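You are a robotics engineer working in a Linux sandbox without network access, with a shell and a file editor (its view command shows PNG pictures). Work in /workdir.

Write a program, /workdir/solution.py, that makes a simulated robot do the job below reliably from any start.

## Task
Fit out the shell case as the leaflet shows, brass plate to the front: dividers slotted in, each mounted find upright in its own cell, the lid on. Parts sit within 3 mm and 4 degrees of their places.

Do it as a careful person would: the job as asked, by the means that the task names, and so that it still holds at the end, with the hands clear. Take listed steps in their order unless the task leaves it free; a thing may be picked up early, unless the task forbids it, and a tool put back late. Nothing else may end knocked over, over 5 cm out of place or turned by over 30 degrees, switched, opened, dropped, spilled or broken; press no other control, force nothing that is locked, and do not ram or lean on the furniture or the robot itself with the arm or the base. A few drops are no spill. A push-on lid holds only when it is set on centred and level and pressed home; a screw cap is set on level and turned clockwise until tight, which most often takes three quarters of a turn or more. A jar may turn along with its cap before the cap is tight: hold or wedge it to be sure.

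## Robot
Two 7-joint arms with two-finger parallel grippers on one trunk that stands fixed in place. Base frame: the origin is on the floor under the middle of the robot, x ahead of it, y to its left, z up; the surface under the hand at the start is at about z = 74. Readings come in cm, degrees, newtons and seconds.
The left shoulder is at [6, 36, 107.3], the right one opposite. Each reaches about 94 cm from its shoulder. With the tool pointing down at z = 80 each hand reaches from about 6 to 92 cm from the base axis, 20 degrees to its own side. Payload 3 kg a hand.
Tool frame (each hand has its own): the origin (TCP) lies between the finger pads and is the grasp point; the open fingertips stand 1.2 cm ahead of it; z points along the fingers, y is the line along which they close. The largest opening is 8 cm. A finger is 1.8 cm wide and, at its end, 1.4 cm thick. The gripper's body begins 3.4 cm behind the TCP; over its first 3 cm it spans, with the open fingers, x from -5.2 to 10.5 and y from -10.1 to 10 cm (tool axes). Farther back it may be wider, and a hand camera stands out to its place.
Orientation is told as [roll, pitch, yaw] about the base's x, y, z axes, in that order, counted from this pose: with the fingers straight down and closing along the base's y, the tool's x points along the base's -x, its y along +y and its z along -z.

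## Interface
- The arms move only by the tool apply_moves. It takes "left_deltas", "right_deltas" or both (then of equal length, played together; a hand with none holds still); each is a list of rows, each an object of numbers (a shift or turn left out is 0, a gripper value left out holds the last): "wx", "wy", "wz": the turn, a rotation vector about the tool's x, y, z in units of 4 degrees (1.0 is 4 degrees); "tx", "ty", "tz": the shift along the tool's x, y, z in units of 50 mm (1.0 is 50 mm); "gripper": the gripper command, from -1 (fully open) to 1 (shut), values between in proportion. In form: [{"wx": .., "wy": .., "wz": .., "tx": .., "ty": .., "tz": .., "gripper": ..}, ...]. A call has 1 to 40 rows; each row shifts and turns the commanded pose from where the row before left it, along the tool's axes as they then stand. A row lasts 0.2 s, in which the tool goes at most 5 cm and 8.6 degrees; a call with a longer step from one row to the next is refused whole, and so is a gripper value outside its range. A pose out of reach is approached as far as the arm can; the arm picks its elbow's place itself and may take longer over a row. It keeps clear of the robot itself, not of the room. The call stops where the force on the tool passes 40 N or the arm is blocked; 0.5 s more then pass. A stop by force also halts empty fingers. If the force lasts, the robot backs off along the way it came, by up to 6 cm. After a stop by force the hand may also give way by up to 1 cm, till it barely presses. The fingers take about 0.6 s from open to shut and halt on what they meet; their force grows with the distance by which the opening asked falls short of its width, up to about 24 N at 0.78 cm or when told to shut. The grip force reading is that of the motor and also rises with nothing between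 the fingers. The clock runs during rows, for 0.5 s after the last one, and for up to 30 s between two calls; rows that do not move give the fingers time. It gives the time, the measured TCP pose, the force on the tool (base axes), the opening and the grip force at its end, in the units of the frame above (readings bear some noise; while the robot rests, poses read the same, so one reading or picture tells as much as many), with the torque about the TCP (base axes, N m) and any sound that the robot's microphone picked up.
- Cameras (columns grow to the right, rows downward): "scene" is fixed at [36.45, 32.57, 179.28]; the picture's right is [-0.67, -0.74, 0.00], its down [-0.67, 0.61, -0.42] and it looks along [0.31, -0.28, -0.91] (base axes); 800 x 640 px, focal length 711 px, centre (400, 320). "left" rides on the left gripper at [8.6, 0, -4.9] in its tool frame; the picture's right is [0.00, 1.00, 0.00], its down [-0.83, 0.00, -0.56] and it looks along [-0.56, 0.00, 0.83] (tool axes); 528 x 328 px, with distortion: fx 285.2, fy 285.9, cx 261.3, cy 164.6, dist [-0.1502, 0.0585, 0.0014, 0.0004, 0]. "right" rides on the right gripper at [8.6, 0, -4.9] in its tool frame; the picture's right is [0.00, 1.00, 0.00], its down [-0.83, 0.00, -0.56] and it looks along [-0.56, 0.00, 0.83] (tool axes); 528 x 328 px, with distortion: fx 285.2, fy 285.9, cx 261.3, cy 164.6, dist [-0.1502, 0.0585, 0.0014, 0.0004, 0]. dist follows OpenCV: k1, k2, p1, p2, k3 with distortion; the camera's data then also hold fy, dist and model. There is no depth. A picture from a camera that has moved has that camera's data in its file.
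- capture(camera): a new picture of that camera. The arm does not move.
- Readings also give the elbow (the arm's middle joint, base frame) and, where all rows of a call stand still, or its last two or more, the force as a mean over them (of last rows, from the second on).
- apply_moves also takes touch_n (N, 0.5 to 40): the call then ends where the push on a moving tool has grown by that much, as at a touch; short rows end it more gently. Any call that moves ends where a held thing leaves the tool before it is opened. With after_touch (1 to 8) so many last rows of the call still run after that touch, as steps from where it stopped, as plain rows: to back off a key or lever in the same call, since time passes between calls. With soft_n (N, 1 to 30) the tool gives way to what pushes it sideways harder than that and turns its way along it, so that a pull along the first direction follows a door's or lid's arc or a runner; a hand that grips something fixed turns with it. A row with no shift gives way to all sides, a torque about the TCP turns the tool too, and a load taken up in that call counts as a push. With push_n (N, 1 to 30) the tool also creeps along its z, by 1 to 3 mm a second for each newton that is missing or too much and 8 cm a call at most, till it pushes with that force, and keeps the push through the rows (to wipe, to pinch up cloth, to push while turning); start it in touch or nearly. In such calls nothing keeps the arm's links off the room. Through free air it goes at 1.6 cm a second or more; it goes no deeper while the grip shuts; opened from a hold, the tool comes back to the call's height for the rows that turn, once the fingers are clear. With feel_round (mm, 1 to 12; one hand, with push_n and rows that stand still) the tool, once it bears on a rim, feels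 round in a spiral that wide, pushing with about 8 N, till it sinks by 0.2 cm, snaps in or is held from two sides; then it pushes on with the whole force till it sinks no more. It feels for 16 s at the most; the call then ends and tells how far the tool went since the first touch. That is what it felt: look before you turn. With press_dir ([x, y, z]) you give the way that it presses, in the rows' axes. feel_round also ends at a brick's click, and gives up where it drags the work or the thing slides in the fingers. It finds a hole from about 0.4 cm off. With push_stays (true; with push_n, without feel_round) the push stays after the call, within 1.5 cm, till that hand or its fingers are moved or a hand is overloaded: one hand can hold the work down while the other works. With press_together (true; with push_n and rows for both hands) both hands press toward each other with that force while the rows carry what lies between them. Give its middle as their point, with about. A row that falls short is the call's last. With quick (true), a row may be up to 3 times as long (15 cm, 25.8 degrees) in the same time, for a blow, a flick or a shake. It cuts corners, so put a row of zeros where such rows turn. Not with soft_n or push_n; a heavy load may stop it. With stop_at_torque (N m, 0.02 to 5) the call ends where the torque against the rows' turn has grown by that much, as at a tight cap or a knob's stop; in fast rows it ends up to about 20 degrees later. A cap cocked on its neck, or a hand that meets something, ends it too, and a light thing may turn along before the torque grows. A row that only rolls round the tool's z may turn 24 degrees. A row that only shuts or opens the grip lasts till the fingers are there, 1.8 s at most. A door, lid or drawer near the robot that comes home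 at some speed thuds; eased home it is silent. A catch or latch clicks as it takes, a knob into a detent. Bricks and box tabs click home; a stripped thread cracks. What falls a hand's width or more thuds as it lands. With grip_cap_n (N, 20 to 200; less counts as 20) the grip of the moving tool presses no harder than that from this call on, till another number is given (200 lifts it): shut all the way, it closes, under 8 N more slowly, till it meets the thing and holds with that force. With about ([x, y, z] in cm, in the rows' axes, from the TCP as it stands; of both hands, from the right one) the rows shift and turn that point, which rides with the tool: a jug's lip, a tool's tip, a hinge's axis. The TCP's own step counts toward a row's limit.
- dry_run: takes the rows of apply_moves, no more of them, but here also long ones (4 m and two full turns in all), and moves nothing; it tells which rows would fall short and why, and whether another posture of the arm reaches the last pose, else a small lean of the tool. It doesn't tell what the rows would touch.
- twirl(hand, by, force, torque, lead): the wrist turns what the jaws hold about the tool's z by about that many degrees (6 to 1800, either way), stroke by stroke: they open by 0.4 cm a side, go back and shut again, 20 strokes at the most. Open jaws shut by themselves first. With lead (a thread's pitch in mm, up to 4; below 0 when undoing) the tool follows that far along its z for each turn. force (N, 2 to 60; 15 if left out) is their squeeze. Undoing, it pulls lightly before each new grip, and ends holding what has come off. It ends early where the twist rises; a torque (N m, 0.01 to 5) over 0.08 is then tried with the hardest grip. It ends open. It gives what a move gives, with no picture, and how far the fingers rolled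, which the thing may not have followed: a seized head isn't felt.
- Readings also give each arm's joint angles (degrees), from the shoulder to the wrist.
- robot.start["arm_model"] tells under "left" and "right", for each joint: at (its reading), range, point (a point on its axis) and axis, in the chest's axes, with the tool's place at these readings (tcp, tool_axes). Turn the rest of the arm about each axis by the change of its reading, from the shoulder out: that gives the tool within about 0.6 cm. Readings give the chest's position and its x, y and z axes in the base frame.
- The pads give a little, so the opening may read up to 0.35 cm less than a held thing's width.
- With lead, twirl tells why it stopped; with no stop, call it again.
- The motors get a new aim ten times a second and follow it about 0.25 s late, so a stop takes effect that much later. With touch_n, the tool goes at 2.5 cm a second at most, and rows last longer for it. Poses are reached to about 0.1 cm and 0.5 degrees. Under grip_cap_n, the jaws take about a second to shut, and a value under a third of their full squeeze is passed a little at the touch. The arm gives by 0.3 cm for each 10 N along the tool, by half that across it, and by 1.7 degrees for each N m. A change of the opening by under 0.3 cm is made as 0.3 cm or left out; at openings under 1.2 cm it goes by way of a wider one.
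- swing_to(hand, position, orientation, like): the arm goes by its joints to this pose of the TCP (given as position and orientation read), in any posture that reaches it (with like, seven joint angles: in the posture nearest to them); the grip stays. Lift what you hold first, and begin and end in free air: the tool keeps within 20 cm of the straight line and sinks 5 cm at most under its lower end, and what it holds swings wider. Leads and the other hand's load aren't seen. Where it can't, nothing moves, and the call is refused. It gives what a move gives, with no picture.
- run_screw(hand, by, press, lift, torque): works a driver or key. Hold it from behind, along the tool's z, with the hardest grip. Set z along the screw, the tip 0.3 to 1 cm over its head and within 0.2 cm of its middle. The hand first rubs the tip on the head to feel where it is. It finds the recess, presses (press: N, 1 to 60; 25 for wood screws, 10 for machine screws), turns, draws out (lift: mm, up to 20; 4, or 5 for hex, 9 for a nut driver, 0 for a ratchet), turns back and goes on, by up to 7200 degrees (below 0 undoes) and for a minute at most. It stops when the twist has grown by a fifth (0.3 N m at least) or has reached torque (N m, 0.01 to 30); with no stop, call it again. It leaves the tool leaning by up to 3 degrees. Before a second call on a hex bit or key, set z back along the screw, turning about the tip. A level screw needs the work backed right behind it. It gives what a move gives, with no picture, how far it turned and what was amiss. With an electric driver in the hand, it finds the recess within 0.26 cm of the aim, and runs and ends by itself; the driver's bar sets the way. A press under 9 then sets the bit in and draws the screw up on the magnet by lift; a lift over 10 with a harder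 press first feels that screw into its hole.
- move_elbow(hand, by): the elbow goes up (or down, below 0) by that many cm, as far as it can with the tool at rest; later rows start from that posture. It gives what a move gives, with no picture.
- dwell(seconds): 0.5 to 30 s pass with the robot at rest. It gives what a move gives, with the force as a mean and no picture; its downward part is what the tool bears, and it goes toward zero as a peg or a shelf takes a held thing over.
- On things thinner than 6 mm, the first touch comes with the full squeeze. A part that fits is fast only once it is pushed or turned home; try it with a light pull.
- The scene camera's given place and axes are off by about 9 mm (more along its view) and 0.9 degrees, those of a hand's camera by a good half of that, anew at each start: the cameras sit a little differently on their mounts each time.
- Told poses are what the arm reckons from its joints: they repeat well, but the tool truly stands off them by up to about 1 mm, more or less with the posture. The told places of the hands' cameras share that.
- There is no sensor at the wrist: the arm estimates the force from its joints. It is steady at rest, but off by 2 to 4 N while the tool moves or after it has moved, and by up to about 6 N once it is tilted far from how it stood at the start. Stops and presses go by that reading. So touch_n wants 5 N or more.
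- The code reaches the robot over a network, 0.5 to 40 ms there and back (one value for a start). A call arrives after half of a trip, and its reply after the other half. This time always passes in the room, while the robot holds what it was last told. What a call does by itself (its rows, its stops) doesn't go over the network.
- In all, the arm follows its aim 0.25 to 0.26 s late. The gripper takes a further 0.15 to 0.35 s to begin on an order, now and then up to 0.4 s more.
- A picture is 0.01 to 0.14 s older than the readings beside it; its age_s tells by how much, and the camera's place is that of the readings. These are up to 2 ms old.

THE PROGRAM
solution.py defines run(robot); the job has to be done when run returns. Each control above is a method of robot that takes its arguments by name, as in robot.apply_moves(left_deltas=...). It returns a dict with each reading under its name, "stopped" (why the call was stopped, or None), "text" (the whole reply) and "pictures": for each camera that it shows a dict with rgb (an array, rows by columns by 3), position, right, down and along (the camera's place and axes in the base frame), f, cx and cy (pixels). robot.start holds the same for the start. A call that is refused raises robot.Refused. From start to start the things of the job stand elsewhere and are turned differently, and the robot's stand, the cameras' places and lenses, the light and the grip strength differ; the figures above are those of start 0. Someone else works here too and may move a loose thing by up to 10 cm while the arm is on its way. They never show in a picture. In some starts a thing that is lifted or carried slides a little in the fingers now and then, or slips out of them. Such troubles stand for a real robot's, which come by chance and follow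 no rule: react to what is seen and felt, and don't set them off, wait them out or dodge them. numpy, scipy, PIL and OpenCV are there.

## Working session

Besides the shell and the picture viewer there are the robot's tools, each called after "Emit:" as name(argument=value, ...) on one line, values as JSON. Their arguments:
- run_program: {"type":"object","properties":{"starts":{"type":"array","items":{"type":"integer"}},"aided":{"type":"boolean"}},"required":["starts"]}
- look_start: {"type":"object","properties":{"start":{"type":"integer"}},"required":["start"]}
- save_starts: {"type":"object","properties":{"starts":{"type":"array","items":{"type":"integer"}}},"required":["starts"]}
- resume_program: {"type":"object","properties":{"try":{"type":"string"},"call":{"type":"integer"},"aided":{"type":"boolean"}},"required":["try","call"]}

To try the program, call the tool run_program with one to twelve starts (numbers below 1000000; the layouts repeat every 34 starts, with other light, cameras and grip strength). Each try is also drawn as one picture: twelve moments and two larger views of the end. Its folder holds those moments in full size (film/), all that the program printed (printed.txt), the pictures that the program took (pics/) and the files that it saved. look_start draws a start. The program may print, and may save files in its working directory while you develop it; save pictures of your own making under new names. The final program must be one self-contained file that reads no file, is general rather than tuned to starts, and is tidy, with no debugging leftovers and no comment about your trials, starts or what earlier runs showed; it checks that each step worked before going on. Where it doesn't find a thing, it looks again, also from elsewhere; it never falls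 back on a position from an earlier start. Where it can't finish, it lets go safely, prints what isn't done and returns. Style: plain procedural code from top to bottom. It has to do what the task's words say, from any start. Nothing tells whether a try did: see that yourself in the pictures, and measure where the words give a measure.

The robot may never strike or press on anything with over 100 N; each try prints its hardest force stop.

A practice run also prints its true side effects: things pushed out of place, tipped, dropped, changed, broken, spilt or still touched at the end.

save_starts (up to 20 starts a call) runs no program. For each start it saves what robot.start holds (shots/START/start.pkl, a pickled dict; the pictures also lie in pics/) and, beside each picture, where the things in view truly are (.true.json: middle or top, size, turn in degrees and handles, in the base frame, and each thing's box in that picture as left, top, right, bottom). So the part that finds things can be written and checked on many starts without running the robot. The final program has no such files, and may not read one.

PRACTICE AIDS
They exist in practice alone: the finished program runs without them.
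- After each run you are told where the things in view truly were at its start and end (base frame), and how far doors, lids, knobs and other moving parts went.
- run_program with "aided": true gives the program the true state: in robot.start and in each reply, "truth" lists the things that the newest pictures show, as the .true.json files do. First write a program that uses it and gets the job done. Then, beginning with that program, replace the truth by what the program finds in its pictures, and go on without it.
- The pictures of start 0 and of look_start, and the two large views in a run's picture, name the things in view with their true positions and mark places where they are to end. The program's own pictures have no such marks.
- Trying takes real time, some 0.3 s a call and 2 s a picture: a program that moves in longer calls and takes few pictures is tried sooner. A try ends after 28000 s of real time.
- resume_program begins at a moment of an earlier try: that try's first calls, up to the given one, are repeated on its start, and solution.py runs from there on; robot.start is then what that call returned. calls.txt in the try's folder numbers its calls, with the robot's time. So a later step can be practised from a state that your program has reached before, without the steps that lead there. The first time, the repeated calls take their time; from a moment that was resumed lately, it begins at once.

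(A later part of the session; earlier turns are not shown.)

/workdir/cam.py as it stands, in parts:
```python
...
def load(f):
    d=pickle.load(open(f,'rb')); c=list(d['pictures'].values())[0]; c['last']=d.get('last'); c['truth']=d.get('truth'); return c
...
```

```bash
cd /workdir; cat src/h_dividers.py src/i_finds.py
```

```text
# ---------------------------------------------------------------- the dividers

def half_turned(pose, turn):
    return pose @ flat_pose((0, 0, 0), turn)


def ways_into_slot(slot, pose):
    """Hands, grips and turns that take a divider from a pose to a slot, the best first."""
    kind = slot[0]
    ways = []
    for hand, flip, height, turn in product(SIDE, (0, 180), DIVIDER_GRIPS, (0, 180)):
        hold = tool_pose((0, END_AHEAD - DIVIDER_LENGTH[kind] / 2, height), 90)
        pick, place = half_turned(pose, flip) @ hold, half_turned(slot_pose(slot), turn) @ hold
        spare = min(spare_reach(hand, pick), spare_reach(hand, place))
        if spare > 0.6:
            swing = abs(tool_angles(hand, pick)[1] - tool_angles(hand, place)[1])
            merit = min(room_round(pick, DIVIDER_GAP, kind), 0.3) - height / 10 - swing / 5000 + min(spare, 2) / 50
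            ways.append((merit, hand, half_turned(pose, flip), hold, turn))
    return sorted(ways, key=lambda way: -way[0])


def draw_board_near(kind):
    """Pulls a board nearer till a hand reaches its far divider from straight above."""
    hand = world["stock"][kind]
    slot = next(slot for slot in reversed(SLOTS) if slot[0] == kind)
    for _ in range(3):
        for distance in np.arange(0, MOST_PULL, 0.5):
            if ways_into_slot(slot, nudged(world["boards"][hand], (0, 0, 0, HOLDERS_AHEAD[1] + 0.2 - distance, 0, BOARD_THICK))):
                break
        if distance == 0:
            return
        slide_board(hand, -distance - 0.6)


def locate_divider(kind):
    hand = world["stock"][kind]
    holders = carried(world["boards"][hand], (HOLDERS_AHEAD[0], 0, 2))

    def nearest(view):
        note_finds(view)
        world["lid"] = lid_in(view, world["lid"])
        return next(iter(spot_dividers(view, kind)), None)

    return seek(f"a {kind} divider", hand, holders + (-2, 0, 0), nearest, 30)


def take_divider(hand, kind, pose, hold):
    """Grips a divider and lifts it from its holders; tells whether it is in the hand."""
    set_gap(hand, DIVIDER_GAP)
    travel(hand, pose @ pose_of((0, -2, 4.5)) @ hold)
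    view = look(hand)
    seen = fit_outline([view], pose, divider_outline(kind), (0, 0, 0.5, 0.3, 0.3, 0), (12, 6))[0]
    seen, share, _ = fit_outline([view], seen, end_outline(kind, ANY_CHANGE), (0, 0, 0.5, 0.3, 0.3, 0), (4, 2))
    print("   hover", view["n"], ps(inverse(pose) @ seen), round(share, 2), _)
    if share < 0.5 or apart(seen, pose)[0] > 0.7:
        return False
    if move(hand, seen @ pose_of(UP * 2.5) @ hold, seen @ hold, step=0.5, touch_n=TOUCH):
        settle(hand, seen @ hold)
        gap = set_gap(hand, 0); st(hand, "gripped")
        if 0.2 < gap < 0.6:
            return rise(hand, seen[2, 3] + hold[2, 3] + 1.5, step=0.3) and rise(hand, DIVIDER_CARRY)
        set_gap(hand, DIVIDER_GAP)
    rise(hand, CLEAR)
    return False


def hover_over_case(hand, goal, height, screens):
    """Carries a part to the pose that goal() gives, and looks whether the case still stands there."""
    for _ in range(3):
        travel(hand, at_height(goal(), height), height, step=3)
        view = look(hand)
        view["screens"] = screens(view["tool"])
        if check_case(view):
            return
        see_case(hand)
    raise Trouble("the case cannot be made out")


def gauge_divider(hand, slot, turn, hold):
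    """Stands the held divider on top of a wall, which levels it; gives the tool's pose on it."""
    kind, place, yaw = slot

    def on_wall():
        tops = [world["case"] @ flat_pose((*side * np.sign(place) * np.add(CASE_HALF, CASE_INSIDE) / 2, CASE_HEIGHT), yaw + turn)
                for side in (-1, 1)]
        return max(tops, key=lambda top: spare_reach(hand, top @ hold)) @ hold

    hover_over_case(hand, on_wall, DIVIDER_CARRY, lambda tool: [divider_box(kind, tool @ inverse(hold))])
    move(hand, shifted(on_wall(), -0.8 * UP), step=0.3, touch_n=TOUCH)
    view = look(hand)
    rests = view["tool"] @ inverse(hold); print("   on wall", ps(inverse(on_wall() @ inverse(hold)) @ rests), world["reply"]["stopped"] is not None)
    rests = flat_pose((*rests[:2, 3], TABLE + CASE_HEIGHT), yaw_of(rests))
    held, share, _ = fit_outline([view], rests, end_outline(kind, MORE_TEAL), (0, 0, 0.5, 0.15, 0.5, 0), (30, 10, 3, 2))
    print("   held", view["n"], ps(inverse(rests) @ held), round(share, 2), _)
    rise(hand, view["tool"][2, 3] + 0.8, step=0.4)
    return inverse(held) @ view["tool"]


def lower_divider(hand, slot, turn, hold):
    """Lets one end into its slot, then the other, and slides the divider down; tells whether it is home."""
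    def stage(height, back=0.0, slant=0.0):
        """The tool with the divider raised, drawn back from the wall at its -y end, and its other end lifted."""
        end = pose_of((0, -DIVIDER_LENGTH[slot[0]] / 2, 0))
        return half_turned(slot_pose(slot), turn) @ end @ pose_of((0, back, height), turned((slant, 0, 0))) @ inverse(end) @ hold

    above, inside = CASE_DEPTH + 0.5, CASE_DEPTH - 0.55
    hover_over_case(hand, lambda: stage(above, 0.15, 3), stage(above, 0.15, 3)[2, 3],
                    lambda tool: [divider_box(slot[0], tool @ inverse(hold))])
    settle(hand, stage(above, 0.15, 3), 0.035)
    for goal in (stage(inside, 0.15, 3), stage(inside, -0.04, 3), stage(inside, -0.04)):
        ok = creep(hand, goal)
        if ok: settle(hand, goal, 0.035, 2)
        print("   step", ps(hold @ inverse(stage(0)) @ tool_now(hand) @ inverse(hold)), reading(hand, "wrist_force"), ok)
        if not ok:
            return False
    creep(hand, stage(-0.2))
    print("   step", ps(hold @ inverse(stage(0)) @ tool_now(hand) @ inverse(hold)), reading(hand, "wrist_force"))
    return (tool_now(hand) - stage(0))[2, 3] < 0.25


def seat_divider(hand, slot, turn, hold):
    """Puts the held divider into its slots and lets it go."""
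    for _ in range(5):
        hold = gauge_divider(hand, slot, turn, hold)
        if lower_divider(hand, slot, turn, hold):
            set_gap(hand, DIVIDER_GAP)
            rise(hand, CLEAR, step=0.5)
            return
        look(hand); pt(slot[0])
        rise(hand, DIVIDER_CARRY + 1.5, step=0.3)
    raise Trouble(f"a {slot[0]} divider does not go into its slots")


def slot_divider(slot):
    kind = slot[0]
    for _ in range(6):
        ways = ways_into_slot(slot, locate_divider(kind))
        if not ways:
            raise Trouble(f"a {kind} divider is out of reach")
        merit, hand, pose, hold, turn = ways[0]
        print("divider", slot, hand, "merit %.2f" % merit, ps(pose), hold[2, 3], turn)
        try:
            if take_divider(hand, kind, pose, hold):
                seat_divider(hand, slot, turn, hold)
                world["slotted"].append(slot)
                see_case(hand); print("RESULT divider", ps(world["case"])); pt(kind)
                return
        except Slipped:
            continue
    raise Trouble(f"a {kind} divider does not go into its slots")

# ---------------------------------------------------------------- the finds

def cell_pose(name):
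    row, column = divmod(FINDS.index(name), 3)
    return nudged(world["case"], (0, 0, 0, (1 - row) * CELL_PITCH[0], (1 - column) * CELL_PITCH[1], CASE_FLOOR))


def nearest_board(point):
    return min(world["boards"].values(), key=lambda board: beyond_edge(board, BOARD_HALF, point))


def off_board(pose):
    return beyond_edge(nearest_board(pose[:3, 3]), BOARD_HALF, pose[:3, 3])


def resting(pose):
    """How a find lies at this place: on a board, on the table, or leaning on a board's edge."""
    point, board = pose[:3, 3], nearest_board(pose[:3, 3])
    over = off_board(pose)
    if beyond_edge(world["case"], CASE_INSIDE, point) < 0:
        return flat_pose((*point[:2], TABLE + CASE_FLOOR), yaw_of(pose))
    if over < 0 or over > MOUNT_RADIUS:
        return flat_pose((*point[:2], TABLE + BOARD_THICK * (over < 0)), yaw_of(pose))
    downhill = unit(np.array([beyond_edge(board, BOARD_HALF, point + 0.01 * axis) - over for axis in np.eye(3)]))
    slope = np.arctan(BOARD_THICK / (over + 0.95 * MOUNT_RADIUS))
    return pose_of((*point[:2], TABLE + MOUNT_RADIUS * np.sin(slope)),
                   turned(np.degrees(slope) * np.cross(UP, downhill)) @ turned(UP * yaw_of(pose)))


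def measure_find(view, name, pose):
    """A find's pose from a view from above, if it is there."""
    for _ in range(2):
        pose = fit_outline([view], resting(pose), round_outline(name), (0, 0, 0, 1, 1, 0), (12, 8, 6))[0]
        pose, share = fit_find(view, name, pose, find_outline(name))
    print("   measure", name, view["n"], ps(pose), round(share, 2), "off %.1f" % off_board(pose))
    return resting(pose) if share > 0.55 else None


def locate_find(name):
    """Looks at a loose find from above, seeking it first if need be; notes its neighbours too."""
    for _ in range(4):
        if name not in world["finds"]:
            world["finds"][name] = seek(f"the {name}", "right", beside_case("right"),
                                        lambda view: note_finds(view).get(name))
        rough = world["finds"].pop(name)
        view = look_from_above(nearer_hand(rough[:3, 3]), rough[:3, 3])
        if name in note_finds(view) and apart(world["finds"][name], rough)[0] < 1.5:
            pose = measure_find(view, name, world["finds"].pop(name))
            if pose is not None:
                world["finds"][name] = pose
                return pose
    raise Trouble(f"the {name} cannot be made out")


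def find_hold(yaw):
    return tool_pose(UP * FIND_GRIP, yaw)


def ways_into_cell(name, pose):
    """Hands and grips that take a find from a pose straight to its cell, each with its merit."""
    turns = range(0, 360, 72) if name in FIVEFOLD else (0,)
    ways = []
    for hand, turn, yaw in product(SIDE, turns, CELL_YAWS):
        start = nudged(pose, (0, 0, turn, 0, 0, 0))
        pick, place = start @ find_hold(yaw), cell_pose(name) @ find_hold(yaw)
        if min(spare_reach(hand, pick), spare_reach(hand, place)) > 0.7:
            swing = abs(tool_angles(hand, pick)[1] - tool_angles(hand, place)[1])
            ways.append((min(room_round(pick, FIND_GAP, name), 0.8) - swing / 1000, hand, start, find_hold(yaw)))
    return sorted(ways, key=lambda way: -way[0])


def way_to_free_spot(name, pose):
    """A hand, a grip and a clear spot on a board from which a find can go on to its cell."""
    grips = [(min(room_round(pose @ find_hold(yaw), FIND_GAP, name), 0.8), hand, find_hold(yaw))
             for hand in SIDE for yaw in range(0, 360, 10) if spare_reach(hand, pose @ find_hold(yaw)) > 0.7]
    if not grips:
        raise Trouble(f"the {name} is out of reach")
    _, hand, hold = max(grips, key=lambda grip: grip[0] + 0.02 * (grip[1] == nearer_hand(pose[:3, 3])))
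    placers = [each for each in SIDE if any(spare_reach(each, cell_pose(name) @ find_hold(yaw)) > 0.7 for yaw in CELL_YAWS)]
    others = np.array([other[:3, 3] for each, other in world["finds"].items() if each != name] + [(0, 0, 0)])
    board = nearest_board(pose[:3, 3])
    spots = []
    for point in plane_points(nudged(board, (0, 0, 0, -5, 0, BOARD_THICK)), (9.5, 10.5), 0.5).reshape(-1, 3):
        free = min(np.linalg.norm((others - point)[:, :2], axis=1).min(), beyond_edge(world["case"], CASE_HALF, point) + 1.3)
        onward = any(spare_reach(each, tool_pose(point + UP * FIND_GRIP, bearing(each, point))) > 1.5 for each in placers)
        spots.append((min(free, 6.6) + 1.2 * onward - 0.01 * np.linalg.norm(point - pose[:3, 3]), point))
    for _, point in sorted(spots, key=lambda spot: -spot[0])[:200]:
        goals = [flat_pose(point, yaw_of(pose) + turn) for turn in sorted(range(-180, 180, 15), key=abs)]
        for goal in goals:
            if spare_reach(hand, goal @ hold) > 0.7 and room_round(goal @ hold, FIND_GAP, name) > 0.35:
                return hand, hold, goal
    raise Trouble(f"there is no room to set the {name} down")


def take_find(hand, name, pose, hold):
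    """Grips a find and lifts it; gives the tool's pose on it, or None if it was not where it had been."""
    set_gap(hand, FIND_GAP)
    hover = pose @ pose_of(UP * 3.0) @ hold
    travel(hand, hover)
    view = look(hand)
    seen, share, _ = fit_outline([view], pose, mount_outline, (0, 0, 0, 0.3, 0.3, 0), (14, 8, 4, 3))
    print("   hover", view["n"], ps(inverse(pose) @ seen), round(share, 2))
    if share < 0.35 or apart(seen, pose)[0] > 0.5:
        return None
    if not move(hand, seen @ pose_of(UP * 2.5) @ hold, seen @ hold, step=0.5, touch_n=TOUCH):
        st(hand, "touched")
        rise(hand, CLEAR)
        return None
    settle(hand, seen @ hold)
    gap = set_gap(hand, 0)
    st(hand, "gripped")
    if not 3.4 < gap < 4.3:
        set_gap(hand, FIND_GAP)
        rise(hand, CLEAR)
        return None
    grip = inverse(tool_now(hand)) @ seen
    grip[1, 3] = 0
    return inverse(grip) if rise(hand, FIND_CARRY) else None


def set_find_down(hand, hold, spots):
    """Sets the held find on the first of the spots where nothing lies under it."""
    for spot in spots:
        rise(hand, FIND_CARRY)
        travel(hand, at_height(spot @ hold, FIND_CARRY), FIND_CARRY, step=3)
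        move(hand, shifted(spot @ hold, -0.2 * UP), step=0.3, touch_n=TOUCH)
        st(hand, "set down")
        if (tool_now(hand) - spot @ hold)[2, 3] < 0.7:
            break
    set_gap(hand, FIND_GAP)
    rise(hand, CLEAR)
    return spot


def lower_into_cell(hand, name, hold):
    """Lets the held find down as far as the fingers fit into its cell, and lets it go."""
    hover_over_case(hand, lambda: cell_pose(name) @ hold, FIND_CARRY, lambda tool: []); pt(name)
    tips = TIPS_IN_MIDDLE if name == FINDS[4] else TIPS_AT_WALL
    goal = at_height(cell_pose(name) @ hold, TABLE + CASE_FLOOR + tips + FINGERTIP)
    above = at_height(goal, TABLE + CASE_HEIGHT + FINGERTIP + 0.2)
    move(hand, above, step=0.5, touch_n=TOUCH)
    settle(hand, above)
    ok = creep(hand, goal, step=0.4)
    settle(hand, goal, 0.04, 2)
    print("   in cell", ok, ps(hold @ inverse(goal) @ tool_now(hand) @ inverse(hold)), reading(hand, "wrist_force"), reading(hand, "finger_gap"))
    set_gap(hand, max(reading(hand, "finger_gap") + 0.2, 3.86))
    print("   opened", ps(hold @ inverse(goal) @ tool_now(hand) @ inverse(hold)), reading(hand, "wrist_force"), reading(hand, "finger_gap"))
    rise(hand, FIND_CARRY, step=0.4)


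def find_in_cell(view, name):
    """A find's pose in its cell, if the view shows it there; its mount is lost in the shade."""
    cell = cell_pose(name)
    points = plane_points(shifted(cell, UP * RIM_HEIGHT), (3.8, 4.2), 0.06)
    colours = top_view(view, points)[0]
    likeness = (np.log(colours.max(-1) + 4) if name in PALE else
                -10 * np.linalg.norm(tints(colours) - FIND_LOOKS[name][:3], axis=-1))

    def rim(x, y):
        beyond = beyond_rim(name, x + 1j * y)
        return [evenly(np.abs(beyond + 0.2) < 0.17) - evenly(np.abs(beyond - 0.12) < 0.09)]

    scores, _ = pattern_scores(likeness, 0.06, 2.3, rim, range(0, 360, 6))
    scores[beyond_edge(cell, (1.2, 1.6), points) > 0] = -np.inf
    pose = flat_pose((*points.reshape(-1, 3)[scores.argmax(), :2], cell[2, 3]), yaw_of(cell))
    pose, share = fit_find(view, name, pose, shell_outline(name))
    print("   CELL", name, view.get("n"), ps(inverse(cell) @ pose), "score %.2f share %.2f" % (scores.max(), share))
    return pose if share > 0.5 else None


def see_in_cell(hand, name):
    """The pose of a find in its cell, or None if it does not show there."""
    view = look_from_above(hand, cell_pose(name)[:3, 3])
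    if not check_case(view):
        see_case(hand)
        view = look_from_above(hand, cell_pose(name)[:3, 3])
    pose = find_in_cell(view, name); pt(name)
    return pose


def slide_fingers(hand, goal):
    """Brings pressing fingers to the goal's place and yaw, at the height that they press at."""
    for gain in (1.0, 0.7, 0.7, 0.7):
        now = tool_now(hand)
        shift, turn = (goal - now)[:3, 3] * (1, 1, 0), wrapped(tool_angles(hand, goal)[1] - tool_angles(hand, now)[1])
        if np.linalg.norm(shift) < 0.03 and abs(turn) < 0.3:
            return
        aim = shifted(world["aim"][hand], gain * shift) @ flat_pose((0, 0, 0), -gain * turn)
        if not move(hand, aim, step=0.06, rest=2, touch_n=JAM):
            return


def stir(hand, turn, radius):
    """Turns a pressed find while sliding it in circles, which frees it from the felt's hold."""
    count = 12 * int(np.ceil(abs(turn) / 3))
    start = world["aim"][hand]
    way = [shifted(start @ flat_pose((0, 0, 0), -turn * k / count),
                   turned(UP * 30 * k)[:, 0] * radius * min(k / 3, (count - k) / 3, 1)) for k in range(1, count + 1)]
    return move(hand, *way, rest=2, touch_n=JAM)


def drag_find(name, pose):
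    """Presses shut fingers on a find and drags it to its place; the tall whelk is pressed beside its shell."""
    cell = cell_pose(name)
    turn = np.clip(-find_error(name, pose)[1], -30, 30)
    turn *= abs(turn) > FIND_TURN_OFF - 1
    start, goal = flat_pose((*pose[:2, 3], cell[2, 3]), yaw_of(pose)), flat_pose(cell[:3, 3], yaw_of(pose) + turn)
    aside = WHELK_ASIDE * np.sign((inverse(start) @ goal)[0, 3]) * ("whelk" in name)
    holds = [tool_pose((aside, 0, CASE_DEPTH + FINGERTIP + 0.3), yaw) for yaw in (0, 180)]
    hand, hold = max(product(SIDE, holds), key=lambda way: min(spare_reach(way[0], each @ way[1]) for each in (start, goal)))
    travel(hand, shifted(start @ hold, UP))
    set_gap(hand, 0.1)
    move(hand, start @ hold, step=0.3, touch_n=TOUCH)
    settle(hand, start @ hold)
    move(hand, at_height(world["aim"][hand], cell[2, 3] + MOUNT_HEIGHT + FINGERTIP - 0.5), step=0.1, touch_n=TOUCH)
    pressed = inverse(start) @ tool_now(hand)
    if pressed[2, 3] - FINGERTIP < (1.5 if aside else 2.4):
        move(hand, shifted(world["aim"][hand], -0.3 * UP), step=0.15)
        slide_fingers(hand, flat_pose(goal[:3, 3], yaw_of(start)) @ pressed)
        if turn and stir(hand, turn, 0.12 if aside else 0.4):
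            slide_fingers(hand, goal @ pressed)
    print("   dragged", hand, "tips %.2f" % (pressed[2, 3] - 1.2), reading(hand, "wrist_force"), world["reply"]["stopped"] or "")
    move(hand, shifted(world["aim"][hand], 0.8 * UP), step=0.15)
    rise(hand, FIND_CARRY)
    return hand


def find_error(name, pose):
    """How far a find lies from the middle of its cell, and by how much it is turned."""
    off = inverse(cell_pose(name)) @ pose
    return np.linalg.norm(off[:2, 3]), wrapped(yaw_of(off), 72 if name in FIVEFOLD else 360)


def true_up_find(hand, name):
    """Drags a find in its cell till it sits right; False if it is not in its cell."""
    for attempt in range(10):
        pose = see_in_cell(hand, name)
        if pose is None:
            return False
        distance, turn = find_error(name, pose)
        if distance < FIND_OFF + 0.005 * attempt and abs(turn) < FIND_TURN_OFF + 0.1 * attempt:
            return True
        hand = drag_find(name, pose)
    raise Trouble(f"the {name} does not sit right in its cell")


def relay_find(name, pose):
    hand, hold, goal = way_to_free_spot(name, pose)
    print("relay", name, hand, ps(goal))
    try:
        hold = take_find(hand, name, pose, hold)
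        if hold is not None:
            world["finds"][name] = set_find_down(hand, hold, [goal, pose])
    except Slipped:
        world["finds"][name] = resting(pose_of(world["slipped_at"]))


def tidy_finds():
    """Sets the finds that hang over a board's edge, or lie off it, flat on the board."""
    for name in FINDS:
        for _ in range(3):
            if name in world["finds"] and off_board(world["finds"][name]) < -1.2:
                break
            pose = locate_find(name)
            if off_board(pose) < -0.7:
                break
            relay_find(name, pose)


def place_find(name):
    for _ in range(6):
        pose = locate_find(name)
        ways = ways_into_cell(name, pose) if tilt_of(pose) < 1 and abs(off_board(pose)) > 0.5 else []
        if not ways or ways[0][0] < 0.1:
            relay_find(name, pose)
            continue
        merit, hand, start, hold = ways[0]
        print("place", name, hand, "merit %.2f" % merit, "yaw %.0f" % yaw_of(hold @ pose_of((0, 0, 0), TOOL_DOWN)))
        try:
            hold = take_find(hand, name, start, hold)
            if hold is None:
                continue
            del world["finds"][name]
            lower_into_cell(hand, name, hold)
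        except Slipped:
            world["finds"][name] = resting(pose_of(world["slipped_at"]))
            continue
        if true_up_find(hand, name):
            world["placed"].append(name)
            return
    raise Trouble(f"the {name} is not in its cell")
```

```bash
cd /workdir; cat src/j_lid.py src/k_main.py src/dbg.py; cat rs.py dv.py mkstate.py
```

```text
# ---------------------------------------------------------------- the lid

def lid_seat(turn=0):
    return world["case"] @ flat_pose((0, 0, CASE_HEIGHT - LID_LIP), turn)


def lid_frame(pose):
    """The four bars of the lid's frame, as boxes."""
    return [(pose @ pose_of(outward * (CASE_HALF[k] - LID_FRAME / 2) + UP * LID_TOP / 2),
             np.abs(outward) * LID_FRAME / 2 + along * CASE_HALF[1 - k] + UP * LID_TOP / 2) for k, outward, along in walls()]


def ways_onto_case(pose):
    """Hands, grips and turns that take the lid to the case, the best first; the camera looks from a corner."""
    ways = []
    for hand, yaw, turn in product(SIDE, (48, -48, 132, -132), (0, 180)):
        hold = tool_pose(UP * KNOB_GRIP, yaw)
        pick, place = pose @ hold, lid_seat(turn) @ hold
        if min(spare_reach(hand, pick), spare_reach(hand, place)) > 0.7:
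            yaws = [tool_angles(hand, each)[1] for each in (pick, place)]
            ways.append((abs(yaws[0] - yaws[1]) + abs(yaws[1]) / 5, hand, hold, turn))
    return sorted(ways, key=lambda way: way[0])


def take_lid(hand, pose, hold):
    """Grips the lid's knob and lifts it; tells whether it is in the hand."""
    set_gap(hand, 4)
    travel(hand, pose @ pose_of(UP * 4.5) @ hold)
    view = look(hand)
    seen, share, _ = fit_outline([view], pose, lid_outline, (0.1, 0.1, 0.5, 0.3, 0.3, 0.05), (12, 6, 3, 2))
    print("   hover", view["n"], ps(inverse(pose) @ seen), round(share, 2), _); pt("glazed")
    if share < 0.5 or apart(seen, pose)[0] > 0.7:
        return False
    if move(hand, seen @ pose_of(UP * 2.5) @ hold, seen @ hold, step=0.5, touch_n=TOUCH):
        settle(hand, seen @ hold)
        gap = set_gap(hand, 0); st(hand, "gripped")
        if 1.4 < gap < 2.1:
            return rise(hand, LID_CARRY, step=0.5)
        set_gap(hand, 4)
    rise(hand, CLEAR)
    return False


def line_up_lid(hand, turn, hold):
    """Holds the lid just over the case and measures both through its glass; gives the tool's pose on it."""
    for _ in range(3):
        goal = shifted(lid_seat(turn), UP * (LID_LIP + 0.7)) @ hold
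        travel(hand, at_height(goal, LID_CARRY), LID_CARRY, step=2)
        move(hand, goal, step=0.4, touch_n=TOUCH)
        view = look(hand)
        held, share, _ = fit_outline([view], view["tool"] @ inverse(hold), lid_outline,
                                     (0.3, 0.3, 2, 0.3, 0.3, 0.05), (24, 12, 6, 3, 2))
        print("   held", view["n"], ps(hold @ inverse(view["tool"]) @ held), round(share, 2), _); pt("glazed")
        hold = inverse(held) @ view["tool"]
        view["screens"] = lid_frame(held)
        if check_case(view, grid_outline):
            return hold
        see_case(OTHER[hand])
    return hold


def lower_lid(hand, turn, hold):
    """Presses the held lid down into the case; tells whether it went home."""
    seat = lid_seat(turn) @ hold
    above = shifted(seat, UP * (LID_LIP + 0.2))
    move(hand, above, step=0.3, touch_n=TOUCH)
    settle(hand, above, 0.035)
    ok = creep(hand, shifted(seat, -0.3 * UP), 0.2)
    st(hand, "lid down %s %s" % (ok, ps(inverse(lid_seat(turn)) @ tool_now(hand) @ inverse(hold))))
    return (tool_now(hand) - seat)[2, 3] < 0.2


def put_lid_on():
    for _ in range(5):
        side = nearer_hand(world["lid"][:3, 3])
        world["lid"] = seek("the lid", side, world["lid"][:3, 3], lid_in, 28)
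        off = inverse(lid_seat()) @ world["lid"]; print("lid at", ps(off))
        if np.abs(off[:3, 3]).max() < 0.25 and tilt_of(off) < 0.9 and abs(wrapped(yaw_of(off), 180)) < 1.5:
            world["shut"] = True
            return
        ways = ways_onto_case(world["lid"])
        if not ways:
            raise Trouble("the lid is out of reach")
        _, hand, hold, turn = ways[0]
        try:
            if take_lid(hand, world["lid"], hold):
                for _ in range(3):
                    hold = line_up_lid(hand, turn, hold)
                    if lower_lid(hand, turn, hold):
                        break
                set_gap(hand, 4)
                rise(hand, CLEAR + 2)
                world["lid"] = lid_seat()
        except Slipped:
            world["lid"] = at_height(pose_of(world["slipped_at"]), TABLE)
    raise Trouble("the lid is not on")


# ---------------------------------------------------------------- the job

def look_round():
    """Finds the case, the boards, the lid and the finds, and calibrates both hand cameras."""
    for hand in SIDE:
        park(hand)
    frames = spot_frames(look("scene"))
    world["case"] = frames.get("case", flat_pose((*WORK_MIDDLE, TABLE)))
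    world["lid"] = frames.get("lid")
    for hand in SIDE:
        calibrate(hand)
        survey(hand)
    if len(world["stock"]) < len(DIVIDER_LENGTH):
        raise Trouble("the dividers are not where their boards are")
    if world["lid"] is None:
        world["lid"] = seek("the lid", "left", beside_case("left"), lid_in)


def draw_work_near():
    distance = min(world["case"][0, 3] - CASE_WORKS_AT, MOST_PULL)
    if distance > 1:
        slide_case(-distance)
    for kind in DIVIDER_LENGTH:
        draw_board_near(kind)


def put_work_back():
    if world["drawn"]["case"] > 1:
        slide_case(world["drawn"]["case"])
    for hand in SIDE:
        if world["drawn"][hand] > 1:
            slide_board(hand, world["drawn"][hand])


def check_finds():
    for name in FINDS:
        if not true_up_find(nearer_hand(cell_pose(name)[:3, 3]), name):
            world["placed"].remove(name)
            place_find(name)


def do_job():
    look_round(); mark("looked")
    tidy_finds(); mark("tidied")
    draw_work_near(); mark("drawn")
    for slot in SLOTS:
        slot_divider(slot)
    mark("slotted")
    for name in FINDS:
        place_find(name)
    mark("placed")
    check_finds(); mark("checked")
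    put_lid_on(); mark("shut")
    put_work_back()


def let_go():
    """Sets down whatever a hand still holds, and clears both hands away."""
    hand = world["holding"]
    if hand is not None:
        move(hand, at_height(world["aim"][hand], TABLE + FINGERTIP), step=0.3, touch_n=TOUCH)
        set_gap(hand, min(reading(hand, "finger_gap") + 0.6, MAX_GAP))
    for hand in SIDE:
        rise(hand, CLEAR + 4)
    for hand in SIDE:
        park(hand)


def undone():
    return ([f"a {slot[0]} divider" for slot in SLOTS if slot not in world["slotted"]]
            + [f"the {name}" for name in FINDS if name not in world["placed"]] + ["the lid"] * (not world["shut"]))


def run(robot):
    cameras = ("scene", *SIDE)
    world.update(robot=robot, reply=robot.start, holding=None, boards={}, stock={}, finds={},
                 slotted=[], placed=[], shut=False, drawn={"case": 0.0, "left": 0.0, "right": 0.0},
                 mount={camera: np.zeros(6) for camera in cameras},
                 gains={camera: np.ones(3, np.float32) for camera in cameras})
    world["aim"] = {hand: tool_now(hand) for hand in SIDE}
    try:
        do_job()
    except (Trouble, robot.Refused) as trouble:
        print(f"Stopped: {trouble}. Not fitted: {', '.join(undone()) or 'nothing'}.")
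    let_go()


# ---- development shim
import pickle as _pk, base64 as _b64, zlib as _zl
_n = [0]; _calls = [0]
class _Counter:
    def __init__(self, robot): self._r = robot
    def __getattr__(self, k):
        f = getattr(self._r, k)
        if not callable(f) or isinstance(f, type): return f
        def g(*a, **kw):
            _calls[0] += 1
            return f(*a, **kw)
        return g
def _keep(): return {k: x for k, x in world.items() if k not in ("robot", "reply")}
def look(camera):
    r = world["robot"].capture(camera=camera)
    picture = r["pictures"][camera]
    v = view_of(picture, camera) if camera == "scene" else view_of(picture, camera, tool_now(camera), reading(camera, "finger_gap"))
    _n[0] += 1
    v["n"] = _n[0]
    world["truth"] = r.get("truth")
    _pk.dump(dict(picture=picture, camera=camera, tool=v["tool"], gap=v["gap"], world=_keep(), time=world["reply"]["time"], call=_calls[0]), open("v%03d.pkl" % _n[0], "wb"))
    return v
def mark(tag):
    print("MARK", tag, "call", _calls[0], "t=%.0f" % world["reply"]["time"])
    _pk.dump(dict(world=_keep(), call=_calls[0]), open("m_%s.pkl" % tag.replace(" ", "_"), "wb"))
np.set_printoptions(precision=2, suppress=True, linewidth=160)
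def ps(T):
    t, y = tilt_and_yaw(T)
    return "[%.2f %.2f %.2f | y %.2f t %.2f %.2f]" % (*T[:3, 3], y, t[0], t[1])
def st(h, tag=""):
    print("  ", tag, h, "t=%.0f" % world["reply"]["time"], ps(tool_now(h) @ pose_of((0, 0, 0), TOOL_DOWN)), "F", reading(h, "wrist_force"), "gap", reading(h, "finger_gap"), reading(h, "grasp_force"), (world["reply"]["stopped"] or "")[:60], [v for k, v in world["reply"].items() if "sound" in k or "heard" in k] or "")
def truths(name, src=None):
    return [t for t in (src or world.get("truth") or []) if name in t["name"]]
def pt(name):
    for t in truths(name): print("      T", t["name"], t["centre"], wrapped(t["yaw"] + 90), t["tilt"])
def begin(robot, state=None):
    world.update(robot=_Counter(robot), reply=robot.start, mount={c: np.zeros(6) for c in ("left", "right", "scene")}, gains={c: np.ones(3, np.float32) for c in ("left", "right", "scene")},
                 boards={}, finds={}, holding=None, shut=False, stock={"long":"left","short":"right"}, lid=flat_pose((0,0,0)), placed=[], slotted=[], drawn={"case": 0, "left": 0, "right": 0}, tag="")
    world["aim"] = {h: tool_now(h) for h in SIDE}
    if state:
        d = _pk.loads(_zl.decompress(_b64.b64decode(state))); world.update(d["world"]); _calls[0] = d["call"]
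_send = send
def send(hand, rows, **options):
    stopped = _send(hand, rows, **options)
    r = world["reply"]
    snd = [str(v) for k, v in r.items() if ("sound" in k or "heard" in k) and v]
    snd += [l[:120] for l in r["text"].splitlines() if any(w in l.lower() for w in ("thud", "sound", "microph", "heard"))]
    if (stopped and "changed by as much" not in stopped) or snd:
        print("EVENT call", _calls[0], "t=%.0f" % r["time"], hand, ps(tool_now(hand) @ pose_of((0, 0, 0), TOOL_DOWN)), "gap", reading(hand, "finger_gap"), (stopped or "")[:150], snd)
    return stopped
_run = run
_slips = [0]
def dbg_slip(hand):
    at = world["slipped_at"].copy()
    v = look_from_afar(hand, at * (1, 1, 0) + (0, 0, 75), 30)
    T = sorted(world.get("truth") or [], key=lambda t: np.hypot(*(np.array(t["centre"]) - at)[:2]))
    T = [t for t in T if "board" not in t["name"] and "shell case" not in t["name"]]
    _slips[0] += 1
    print("EVENT slip", _slips[0], "view", v["n"], at, "; ".join("%s %s y%d t%d" % (t["name"].replace("mounted ", ""), t["centre"], wrapped(t["yaw"] + 90), t["tilt"]) for t in T[:2]))
    mark("slip%d" % _slips[0])
"""summary of runs: python3 rs.py 035 [-v]"""
import sys,glob,re
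for r in sorted(glob.glob('/workdir/runs/%s*'%sys.argv[1])):
    L=[l.rstrip() for l in open(r+'/printed.txt') if l.strip()]
    print('==',r.split('/')[-1],' '.join('%s:%s'%(l.split()[1],l.split()[3]) for l in L if l.startswith('MARK')), '| relays',sum(l.startswith('relay') for l in L),'drags',sum('dragged' in l for l in L),'div',sum(l.startswith('divider') for l in L),'gauges',sum('on wall' in l for l in L),'lid',sum('lid down' in l for l in L))
    for i,l in enumerate(L):
        if l.startswith(('EVENT','Stopped')): print('  ',l[:175].replace("stopped in row","row").replace("; the commanded pose is now the measured one",""))
        if l.startswith('Traceback'): print('\n'.join(L[i:][-7:]))
import pickle,glob,sys,cv2,numpy as np
def ps(T):
    t, y = tilt_and_yaw(T)
    return "[%.2f %.2f %.2f | y %.2f t %.2f %.2f]" % (*T[:3, 3], y, t[0], t[1])
def lib():
    g={"ps":ps}
    for f in sorted(glob.glob('/workdir/src/[a-z]_*.py')): exec(compile(open(f).read(),f,'exec'),g)
    return g
globals().update({k:v for k,v in lib().items() if not k.startswith('__')})
np.set_printoptions(precision=2, suppress=True, linewidth=160)
def rundir(r): return glob.glob('/workdir/runs/%03d_*'%r)[0] if isinstance(r,int) else r
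def getv(r,n):
    d=pickle.load(open('%s/v%03d.pkl'%(rundir(r),n),'rb'))
    world.clear(); world.update(d['world'])
    v=view_of(d['picture'],d['camera'],d['tool'],d['gap']); v['time']=d['time']; return v
def bgr(v): return np.clip(v['image'],0,255).astype(np.uint8)[:,:,::-1].copy()
def ps(T):
    t, y = tilt_and_yaw(T)
    return "[%.2f %.2f %.2f | y %.2f t %.2f %.2f]" % (*T[:3, 3], y, t[0], t[1])
def overlay(v,items,scale=2):
    im=cv2.resize(bgr(v),None,fx=scale,fy=scale,interpolation=cv2.INTER_CUBIC)
    for pose,outline in items:
        s=find_edges(v,pose,outline,2)
        if not len(s['found']): continue
        u=project(v,carried(pose,s['points'])); m=np.abs(((u-s['pixels'])*s['normals']).sum(1))
        for p,ok in zip(u,s['found']&(m<1.2)):
            cv2.circle(im,tuple(np.round(((p+.5)*scale-.5)*8).astype(int).tolist()),10,(0,255,0) if ok else (0,0,255),-1,cv2.LINE_AA,3)
    return im
def tile(ims,cols,out='/workdir/v/a.png',labels=None):
    h=max(i.shape[0] for i in ims); w=max(i.shape[1] for i in ims)
    ims=[cv2.copyMakeBorder(i,0,h-i.shape[0],0,w-i.shape[1],0) for i in ims]
    for i,l in zip(ims,labels or []): cv2.putText(i,str(l),(4,16),0,0.55,(0,255,255),2)
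    while len(ims)%cols: ims.append(np.zeros_like(ims[0]))
    cv2.imwrite(out,np.vstack([np.hstack(ims[i:i+cols]) for i in range(0,len(ims),cols)]))
if __name__=='__main__':
    r=sys.argv[1]; r=int(r) if r.isdigit() else r; sc=float(sys.argv[2]); ns=[int(a) for a in sys.argv[4:]]
    tile([cv2.resize(bgr(getv(r,n)),None,fx=sc,fy=sc,interpolation=cv2.INTER_CUBIC if sc>1 else cv2.INTER_AREA) for n in ns],int(sys.argv[3]),labels=ns)
import sys,pickle,base64,zlib,glob
r=glob.glob('/workdir/runs/%s*'%sys.argv[1])[0]; t=sys.argv[2]
d=pickle.load(open('%s/%s.pkl'%(r,t if t[0]=='v' and t[1].isdigit() else 'm_'+t),'rb'))
d={'world':{k:v for k,v in d['world'].items() if k!='truth'},'call':d['call']}
open('/workdir/state.py','w').write('STATE = %r\n'%base64.b64encode(zlib.compress(pickle.dumps(d))).decode())
print(r.split('/')[-1],'call',d['call'])
```

```bash
cd /workdir; python3 rs.py 036; ls runs/036_start12 | head -50; grep -v '^$' runs/036_start12/printed.txt | head -40
```

```text
== 036_start12 end:56 | relays 0 drags 0 div 0 gauges 0 lid 0
   Stopped: the case cannot be made out. Not fitted: a long divider, a long divider, a short divider, a short divider, the pink scallop, the green sea glass, the white sand dolla
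== 036_start3 looked:32 tidied:59 drawn:95 slotted:321 placed:659 checked:734 shut:765 end:802 | relays 2 drags 9 div 4 gauges 4 lid 1
== 036_start4 looked:32 tidied:81 drawn:118 slotted:375 placed:744 checked:786 shut:818 end:840 | relays 4 drags 5 div 4 gauges 5 lid 1
   EVENT call 190 t=348 left [55.32 7.58 80.73 | y -90.50 t 0.20 0.20] gap 0.38 row 8 (left hand): the force on the tool passed its limit at 40 N (the readings are fro
   EVENT call 835 t=1312 right [50.46 -23.60 75.29 | y 0.20 t 0.10 0.30] gap 6.97 row 15 (right hand): the force on the tool passed its limit at 40 N (the readings are
== 036_start5 looked:32 tidied:48 drawn:85 slotted:312 placed:633 checked:663 slip1:680 end:820 | relays 2 drags 1 div 4 gauges 4 lid 6
   EVENT call 677 t=1017 left [64.74 31.45 80.93 | y 47.50 t 0.42 0.16] gap 0.0 row 7 (left hand): the held thing left the tool; the commanded pose is now the measured
   EVENT slip 1 view 98 [64.74 31.45 80.93] glazed case lid [64.6, 31.5, 76.5] y0 t0; brown cockle [64.9, 11.5, 76.3] y0 t0
   Stopped: the lid is not on. Not fitted: the lid.
== 036_start6 looked:32 tidied:44 drawn:81 slotted:311 end:398 | relays 7 drags 0 div 4 gauges 4 lid 0
   Stopped: the pink scallop is not in its cell. Not fitted: the pink scallop, the green sea glass, the white sand dollar, the brown cockle, the orange starfish, the purple scall
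== 036_start7 looked:32 tidied:32 drawn:67 slotted:364 placed:940 checked:1000 shut:1032 end:1067 | relays 1 drags 17 div 4 gauges 6 lid 1
== 036_start8 looked:32 tidied:64 drawn:100 slotted:330 end:420 | relays 8 drags 0 div 4 gauges 4 lid 0
   Stopped: the pink scallop is not in its cell. Not fitted: the pink scallop, the green sea glass, the white sand dollar, the brown cockle, the orange starfish, the purple scall
== 036_start9 looked:32 tidied:48 drawn:95 slotted:325 end:540 | relays 1 drags 10 div 4 gauges 4 lid 0
   Stopped: the pink scallop does not sit right in its cell. Not fitted: the pink scallop, the green sea glass, the white sand dollar, the brown cockle, the orange starfish, the 
calls.txt
film
film.png
m_end.pkl
pics
printed.txt
solution.py
v001.pkl
v002.pkl
v003.pkl
v004.pkl
v005.pkl
v006.pkl
v007.pkl
v008.pkl
v009.pkl
v010.pkl
v011.pkl
v012.pkl
v013.pkl
v014.pkl
v015.pkl
v016.pkl
v017.pkl
v018.pkl
v019.pkl
v020.pkl
v021.pkl
v022.pkl
v023.pkl
v024.pkl
v025.pkl
v026.pkl
calibrate left 0.99 [-0.61 -0.3  -0.09  0.02 -0.18  0.36] [78.87 4.61 74.00 | y 0.08 t 0.00 0.00]
   board 8 [76.39 35.07 74.00 | y -2.29 t 0.00 0.00] [76.31 35.07 74.00 | y -2.35 t 0.00 0.00] 0.76
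calibrate right 0.23 [ 0.38 -0.92  0.06  0.5   0.38 -0.52] [79.07 2.74 74.00 | y -90.65 t 0.00 0.00]
calibrate right 0.23 [ 1.02 -2.4   1.    1.04  0.74 -0.51] [79.29 2.63 74.00 | y -92.35 t 0.00 0.00]
calibrate right 0.23 [ 0.92 -2.38  0.91  1.05  0.7  -0.5 ] [79.28 2.62 74.00 | y -92.28 t 0.00 0.00]
Stopped: the case cannot be made out. Not fitted: a long divider, a long divider, a short divider, a short divider, the pink scallop, the green sea glass, the white sand dollar, the brown cockle, the orange starfish, the purple scallop, the blue sea glass, the beige whelk, the yellow cockle, the lid.
MARK end call 56 t=86
```

```bash
cd /workdir; grep -v '^$' runs/036_start5/printed.txt | sed -n '/MARK checked/,$p' | cut -c1-200 | head -60; python3 - <<'E'
import json,glob
for f in sorted(glob.glob('/workdir/shots/*/pics/*scene*.true.json'), key=lambda f:int(f.split('/')[3])):
    d=json.load(open(f))
    L=d if isinstance(d,list) else d.get('things',d)
    print(f.split('/')[3], [(t['name'][:10],t['centre'],t['yaw']) for t in L if 'case' in t['name']])
E
```

```text
MARK checked call 663 t=996
lid at [-0.58 26.62 -3.20 | y 0.50 t 0.12 -0.06]
   hover 97 [0.13 0.06 0.02 | y -0.03 t -0.04 0.03] 0.83 [0.06 0.06 0.08 0.01 0.01 0.01]
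      T glazed case lid [64.6, 31.5, 76.5] -1.0 0
   gripped left t=1015 [64.76 31.42 77.70 | y 47.50 t 0.35 0.09] F [-0.8, 0.7, -0.2] gap 1.74 30.2  
EVENT call 677 t=1017 left [64.74 31.45 80.93 | y 47.50 t 0.42 0.16] gap 0.0 stopped in row 7 (left hand): the held thing left the tool; the commanded pose is now the measured one []
EVENT slip 1 view 98 [64.74 31.45 80.93] glazed case lid [64.6, 31.5, 76.5] y0 t0; brown cockle [64.9, 11.5, 76.3] y0 t0
MARK slip1 call 680 t=1022
lid at [-0.61 26.59 -3.21 | y 0.77 t -0.01 -0.03]
   hover 100 [0.10 0.02 0.01 | y -0.04 t 0.05 0.04] 0.83 [0.06 0.06 0.08 0.01 0.01 0.01]
      T glazed case lid [64.6, 31.5, 76.5] 0.0 0
   gripped left t=1033 [64.72 31.34 77.62 | y 47.90 t 0.07 0.07] F [-0.2, 0.3, 0.9] gap 1.74 29.8  
   held 101 [0.40 -0.56 -0.04 | y 0.41 t -0.19 0.04] 0.48 [0.28 0.24 0.12 0.02 0.14 0.05]
      T glazed case lid [64.7, 4.7, 79.7] -1.0 0
   check_case 101 [0.07 -0.22 0.00 | y 0.30 t 0.00 0.00] 0.91
   lid down False [0.23 -0.23 1.25 | y -0.16 t -0.31 -0.39] left t=1049 [64.61 4.86 82.08 | y 46.70 t -0.13 -0.43] F [-1.2, -0.3, 0.0] gap 1.68 30.4 stopped in row 2 (left hand): the force on the tool
   held 102 [-0.15 0.89 -0.40 | y 0.36 t -0.44 0.30] 0.54 [0.21 0.18 0.1  0.01 0.02 0.02]
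      T glazed case lid [64.5, 5.0, 80.1] -1.0 0
   check_case 102 [-0.17 0.17 0.00 | y 0.05 t 0.00 0.00] 0.91
   lid down False [-0.05 -0.12 0.85 | y 0.05 t -0.05 0.09] left t=1060 [64.31 4.22 82.08 | y 46.60 t 0.57 -0.27] F [1.2, 1.2, -1.9] gap 1.68 29.9 stopped in row 2 (left hand): the force on the tool ch
   held 103 [0.01 -0.03 -0.05 | y 0.19 t -0.21 -0.10] 0.47 [0.25 0.21 0.11 0.01 0.03 0.03]
      T glazed case lid [64.4, 4.5, 80.2] -1.0 0
   check_case 103 [-0.23 -0.45 0.00 | y 0.16 t 0.00 0.00] 0.91
   held 105 [-0.06 -0.07 -0.02 | y -0.03 t -0.31 0.00] 0.62 [0.2  0.19 0.1  0.01 0.02 0.01]
      T glazed case lid [64.0, 4.2, 80.3] -1.0 1
   check_case 105 [0.02 -0.18 0.00 | y 0.36 t 0.00 0.00] 0.91
   lid down False [0.10 0.04 1.08 | y 0.02 t -0.07 0.08] left t=1089 [64.26 4.00 82.39 | y 46.50 t 1.07 -0.18] F [-0.1, 0.1, 1.1] gap 1.68 30.2 stopped in row 2 (left hand): the force on the tool chan
lid at [-0.19 -0.43 0.33 | y -0.86 t -1.27 -0.04]
   hover 107 [0.04 0.31 -0.03 | y -0.59 t -0.12 0.01] 0.82 [0.06 0.07 0.08 0.01 0.01 0.01]
      T glazed case lid [64.3, 4.1, 80.0] -2.0 2
   gripped right t=1111 [64.25 4.21 81.09 | y 45.61 t -1.48 -0.09] F [0.1, 1.5, 0.9] gap 1.74 30.2  
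   held 108 [-0.05 0.00 0.05 | y 0.40 t 0.08 0.03] 1.0 [0.15 0.16 0.19 0.01 0.01 0.01]
      T glazed case lid [64.1, 4.4, 81.1] 1.0 0
   check_case 108 [-0.13 0.23 0.00 | y -0.31 t 0.00 0.00] 0.89
   lid down True [0.02 0.01 0.01 | y 0.18 t 0.08 0.03] right t=1127 [64.31 4.49 80.76 | y 46.90 t 0.00 0.00] F [2.4, 0.3, 5.4] gap 1.74 30.1  
lid at [0.04 -0.31 0.03 | y 0.43 t -0.03 0.06]
   hover 110 [0.00 0.35 -0.06 | y -0.45 t 0.05 0.02] 0.82 [0.06 0.07 0.07 0.01 0.01 0.01]
      T glazed case lid [64.3, 4.4, 79.7] -1.0 0
   gripped right t=1155 [64.28 4.51 80.79 | y 47.10 t 0.28 0.15] F [0.6, 0.5, 0.1] gap 1.74 29.8  
   held 111 [-0.04 -0.01 0.04 | y -0.10 t -0.10 -0.19] 1.0 [0.15 0.17 0.19 0.01 0.01 0.01]
      T glazed case lid [64.0, 4.6, 81.0] 0.0 0
   check_case 111 [-0.01 0.02 0.00 | y -0.05 t 0.00 0.00] 0.9
   lid down False [0.01 -0.01 0.03 | y -0.06 t -0.10 -0.19] right t=1171 [64.28 4.50 80.79 | y 47.10 t 0.00 0.00] F [0.2, 0.6, -2.0] gap 1.74 30.3 stopped in row 2 (right hand): the force on the tool 
lid at [-0.01 -0.29 0.03 | y 0.37 t -0.00 0.10]
   hover 113 [0.09 0.05 -0.04 | y 0.00 t 0.02 -0.02] 0.83 [0.06 0.06 0.08 0.01 0.01 0.01]
      T glazed case lid [64.3, 4.4, 79.7] -1.0 0
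   gripped left t=1194 [64.39 4.25 80.80 | y 47.20 t -0.06 -0.21] F [-1.1, 1.1, -1.2] gap 1.74 30.7  
   held 114 [-0.00 0.05 0.03 | y 0.29 t 0.13 0.04] 0.99 [0.18 0.19 0.12 0.01 0.12 0.02]
      T glazed case lid [64.4, 4.5, 81.0] -1.0 0
   check_case 114 [0.12 -0.27 0.00 | y 0.39 t 0.00 0.00] 0.91
   lid down False [0.02 0.02 0.06 | y 0.33 t -0.15 0.03] left t=1210 [64.37 4.21 80.83 | y 47.50 t -0.28 -0.01] F [-0.1, -0.2, -1.1] gap 1.74 29.8 stopped in row 2 (left hand): the force on the tool c
Stopped: the lid is not on. Not fitted: the lid.
MARK end call 820 t=1217
0 [('glazed cas', [66.2, 37.4, 76.5], -84.0), ('shell case', [73.8, 9.5, 76.3], -90.0)]
1 [('glazed cas', [70.5, 33.3, 76.5], -86.0)]
2 [('glazed cas', [66.1, 43.5, 76.5], -85.0), ('shell case', [73.8, 14.5, 76.3], -90.0), ('case lid b', [71.2, 44.0, 74.8], -85.0)]
3 [('glazed cas', [66.7, 22.0, 76.5], -87.0), ('case lid b', [71.9, 22.3, 74.8], -87.0), ('shell case', [73.8, -5.5, 76.3], -90.0)]
4 [('glazed cas', [65.8, 32.1, 76.5], -7.0), ('shell case', [73.8, 4.5, 76.3], -90.0)]
5 [('glazed cas', [66.7, 31.5, 76.5], -91.0), ('shell case', [73.8, 4.5, 76.3], -90.0), ('case lid b', [71.9, 31.5, 74.8], -91.0)]
6 [('glazed cas', [66.2, 35.1, 76.5], -91.0), ('case lid b', [71.4, 35.0, 74.8], -91.0)]
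7 [('glazed cas', [66.6, 30.8, 76.5], -86.0), ('shell case', [73.8, 4.5, 76.3], -90.0)]
8 [('glazed cas', [66.6, 34.1, 76.5], -93.0), ('shell case', [73.8, 4.5, 76.3], -90.0), ('case lid b', [71.8, 33.8, 74.8], -93.0)]
9 [('glazed cas', [65.3, 27.9, 76.5], 178.0), ('shell case', [73.8, -0.5, 76.3], -90.0)]
10 [('glazed cas', [66.2, 30.5, 76.5], -91.0), ('shell case', [73.8, -0.5, 76.3], -90.0), ('case lid b', [71.4, 30.4, 74.8], -91.0)]
11 [('glazed cas', [66.5, 25.3, 76.5], 168.0)]
12 [('glazed cas', [71.1, 35.2, 76.5], -92.0), ('shell case', [78.8, 4.5, 76.3], -90.0)]
13 [('glazed cas', [65.0, 31.5, 76.5], -92.0), ('case lid b', [70.2, 31.3, 74.8], -92.0), ('shell case', [73.8, 4.5, 76.3], -90.0)]
14 [('glazed cas', [64.9, 28.1, 76.5], -92.0), ('case lid b', [71.6, 29.0, 74.8], -86.0), ('shell case', [73.8, -0.5, 76.3], -90.0)]
15 [('glazed cas', [66.7, 44.6, 76.5], -89.0), ('shell case', [73.8, 14.5, 76.3], -90.0)]
16 [('glazed cas', [67.1, 32.2, 76.5], -16.0), ('shell case', [73.8, 4.5, 76.3], -90.0)]
17 [('glazed cas', [66.2, 31.7, 76.5], -88.0), ('shell case', [73.8, 4.5, 76.3], -90.0), ('case lid b', [71.4, 31.9, 74.8], -88.0)]
18 [('glazed cas', [65.8, 34.8, 76.5], -4.0), ('shell case', [73.8, 9.5, 76.3], -90.0)]
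19 [('glazed cas', [65.5, 32.9, 76.5], -87.0), ('case lid b', [70.7, 33.2, 74.8], -87.0)]
20 [('glazed cas', [66.2, 28.8, 76.5], -3.0), ('shell case', [73.8, 4.5, 76.3], -90.0)]
21 [('glazed cas', [65.6, 33.3, 76.5], -94.0), ('shell case', [73.8, 4.5, 76.3], -90.0), ('case lid b', [70.7, 33.0, 74.8], -94.0)]
22 [('glazed cas', [68.2, 30.8, 76.5], 77.0), ('shell case', [73.8, 4.5, 76.3], -90.0)]
23 [('glazed cas', [67.3, 27.5, 76.5], 84.0), ('shell case', [73.8, -0.5, 76.3], -90.0), ('case lid b', [70.5, 29.1, 74.8], -92.0)]
24 [('glazed cas', [64.9, 31.5, 76.5], 163.0), ('shell case', [73.8, 4.5, 76.3], -90.0), ('case lid b', [70.5, 33.1, 74.8], -90.0)]
25 [('glazed cas', [66.3, 38.2, 76.5], -90.0), ('shell case', [73.8, 9.5, 76.3], -90.0)]
26 [('glazed cas', [66.9, 31.6, 76.5], -93.0), ('case lid b', [72.1, 31.3, 74.8], -93.0), ('shell case', [73.8, 4.5, 76.3], -90.0)]
27 [('glazed cas', [67.0, 32.6, 76.5], -89.0), ('shell case', [73.8, 4.5, 76.3], -90.0)]
28 [('glazed cas', [66.6, 32.6, 76.5], -95.0), ('shell case', [73.8, 4.5, 76.3], -90.0), ('case lid b', [71.8, 32.2, 74.8], -95.0)]
29 [('glazed cas', [66.5, 29.3, 76.5], -91.0)]
30 [('glazed cas', [66.0, 43.3, 76.5], -95.0), ('shell case', [73.8, 14.5, 76.3], -90.0)]
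31 [('glazed cas', [66.1, 40.3, 76.5], -95.0), ('shell case', [73.8, 9.5, 76.3], -90.0)]
32 [('glazed cas', [71.1, 38.1, 76.5], -88.0), ('shell case', [78.8, 9.5, 76.3], -90.0), ('case lid b', [76.3, 38.3, 74.8], -88.0)]
33 [('glazed cas', [66.4, 32.6, 76.5], -85.0), ('shell case', [73.8, 4.5, 76.3], -90.0), ('case lid b', [71.6, 33.0, 74.8], -85.0)]
34 [('glazed cas', [66.2, 37.4, 76.5], -84.0), ('shell case', [73.8, 9.5, 76.3], -90.0)]
35 [('glazed cas', [70.5, 33.3, 76.5], -86.0), ('case lid b', [75.7, 33.7, 74.8], -86.0), ('shell case', [78.8, 4.5, 76.3], -90.0)]
36 [('glazed cas', [66.1, 43.5, 76.5], -85.0), ('shell case', [73.8, 14.5, 76.3], -90.0), ('case lid b', [71.2, 44.0, 74.8], -85.0)]
37 [('glazed cas', [66.7, 22.0, 76.5], -87.0)]
38 [('glazed cas', [65.8, 32.1, 76.5], -7.0), ('shell case', [73.8, 4.5, 76.3], -90.0), ('case lid b', [70.8, 35.1, 74.8], -90.0)]
39 [('glazed cas', [66.7, 31.5, 76.5], -91.0), ('shell case', [73.8, 4.5, 76.3], -90.0), ('case lid b', [71.9, 31.5, 74.8], -91.0)]
```

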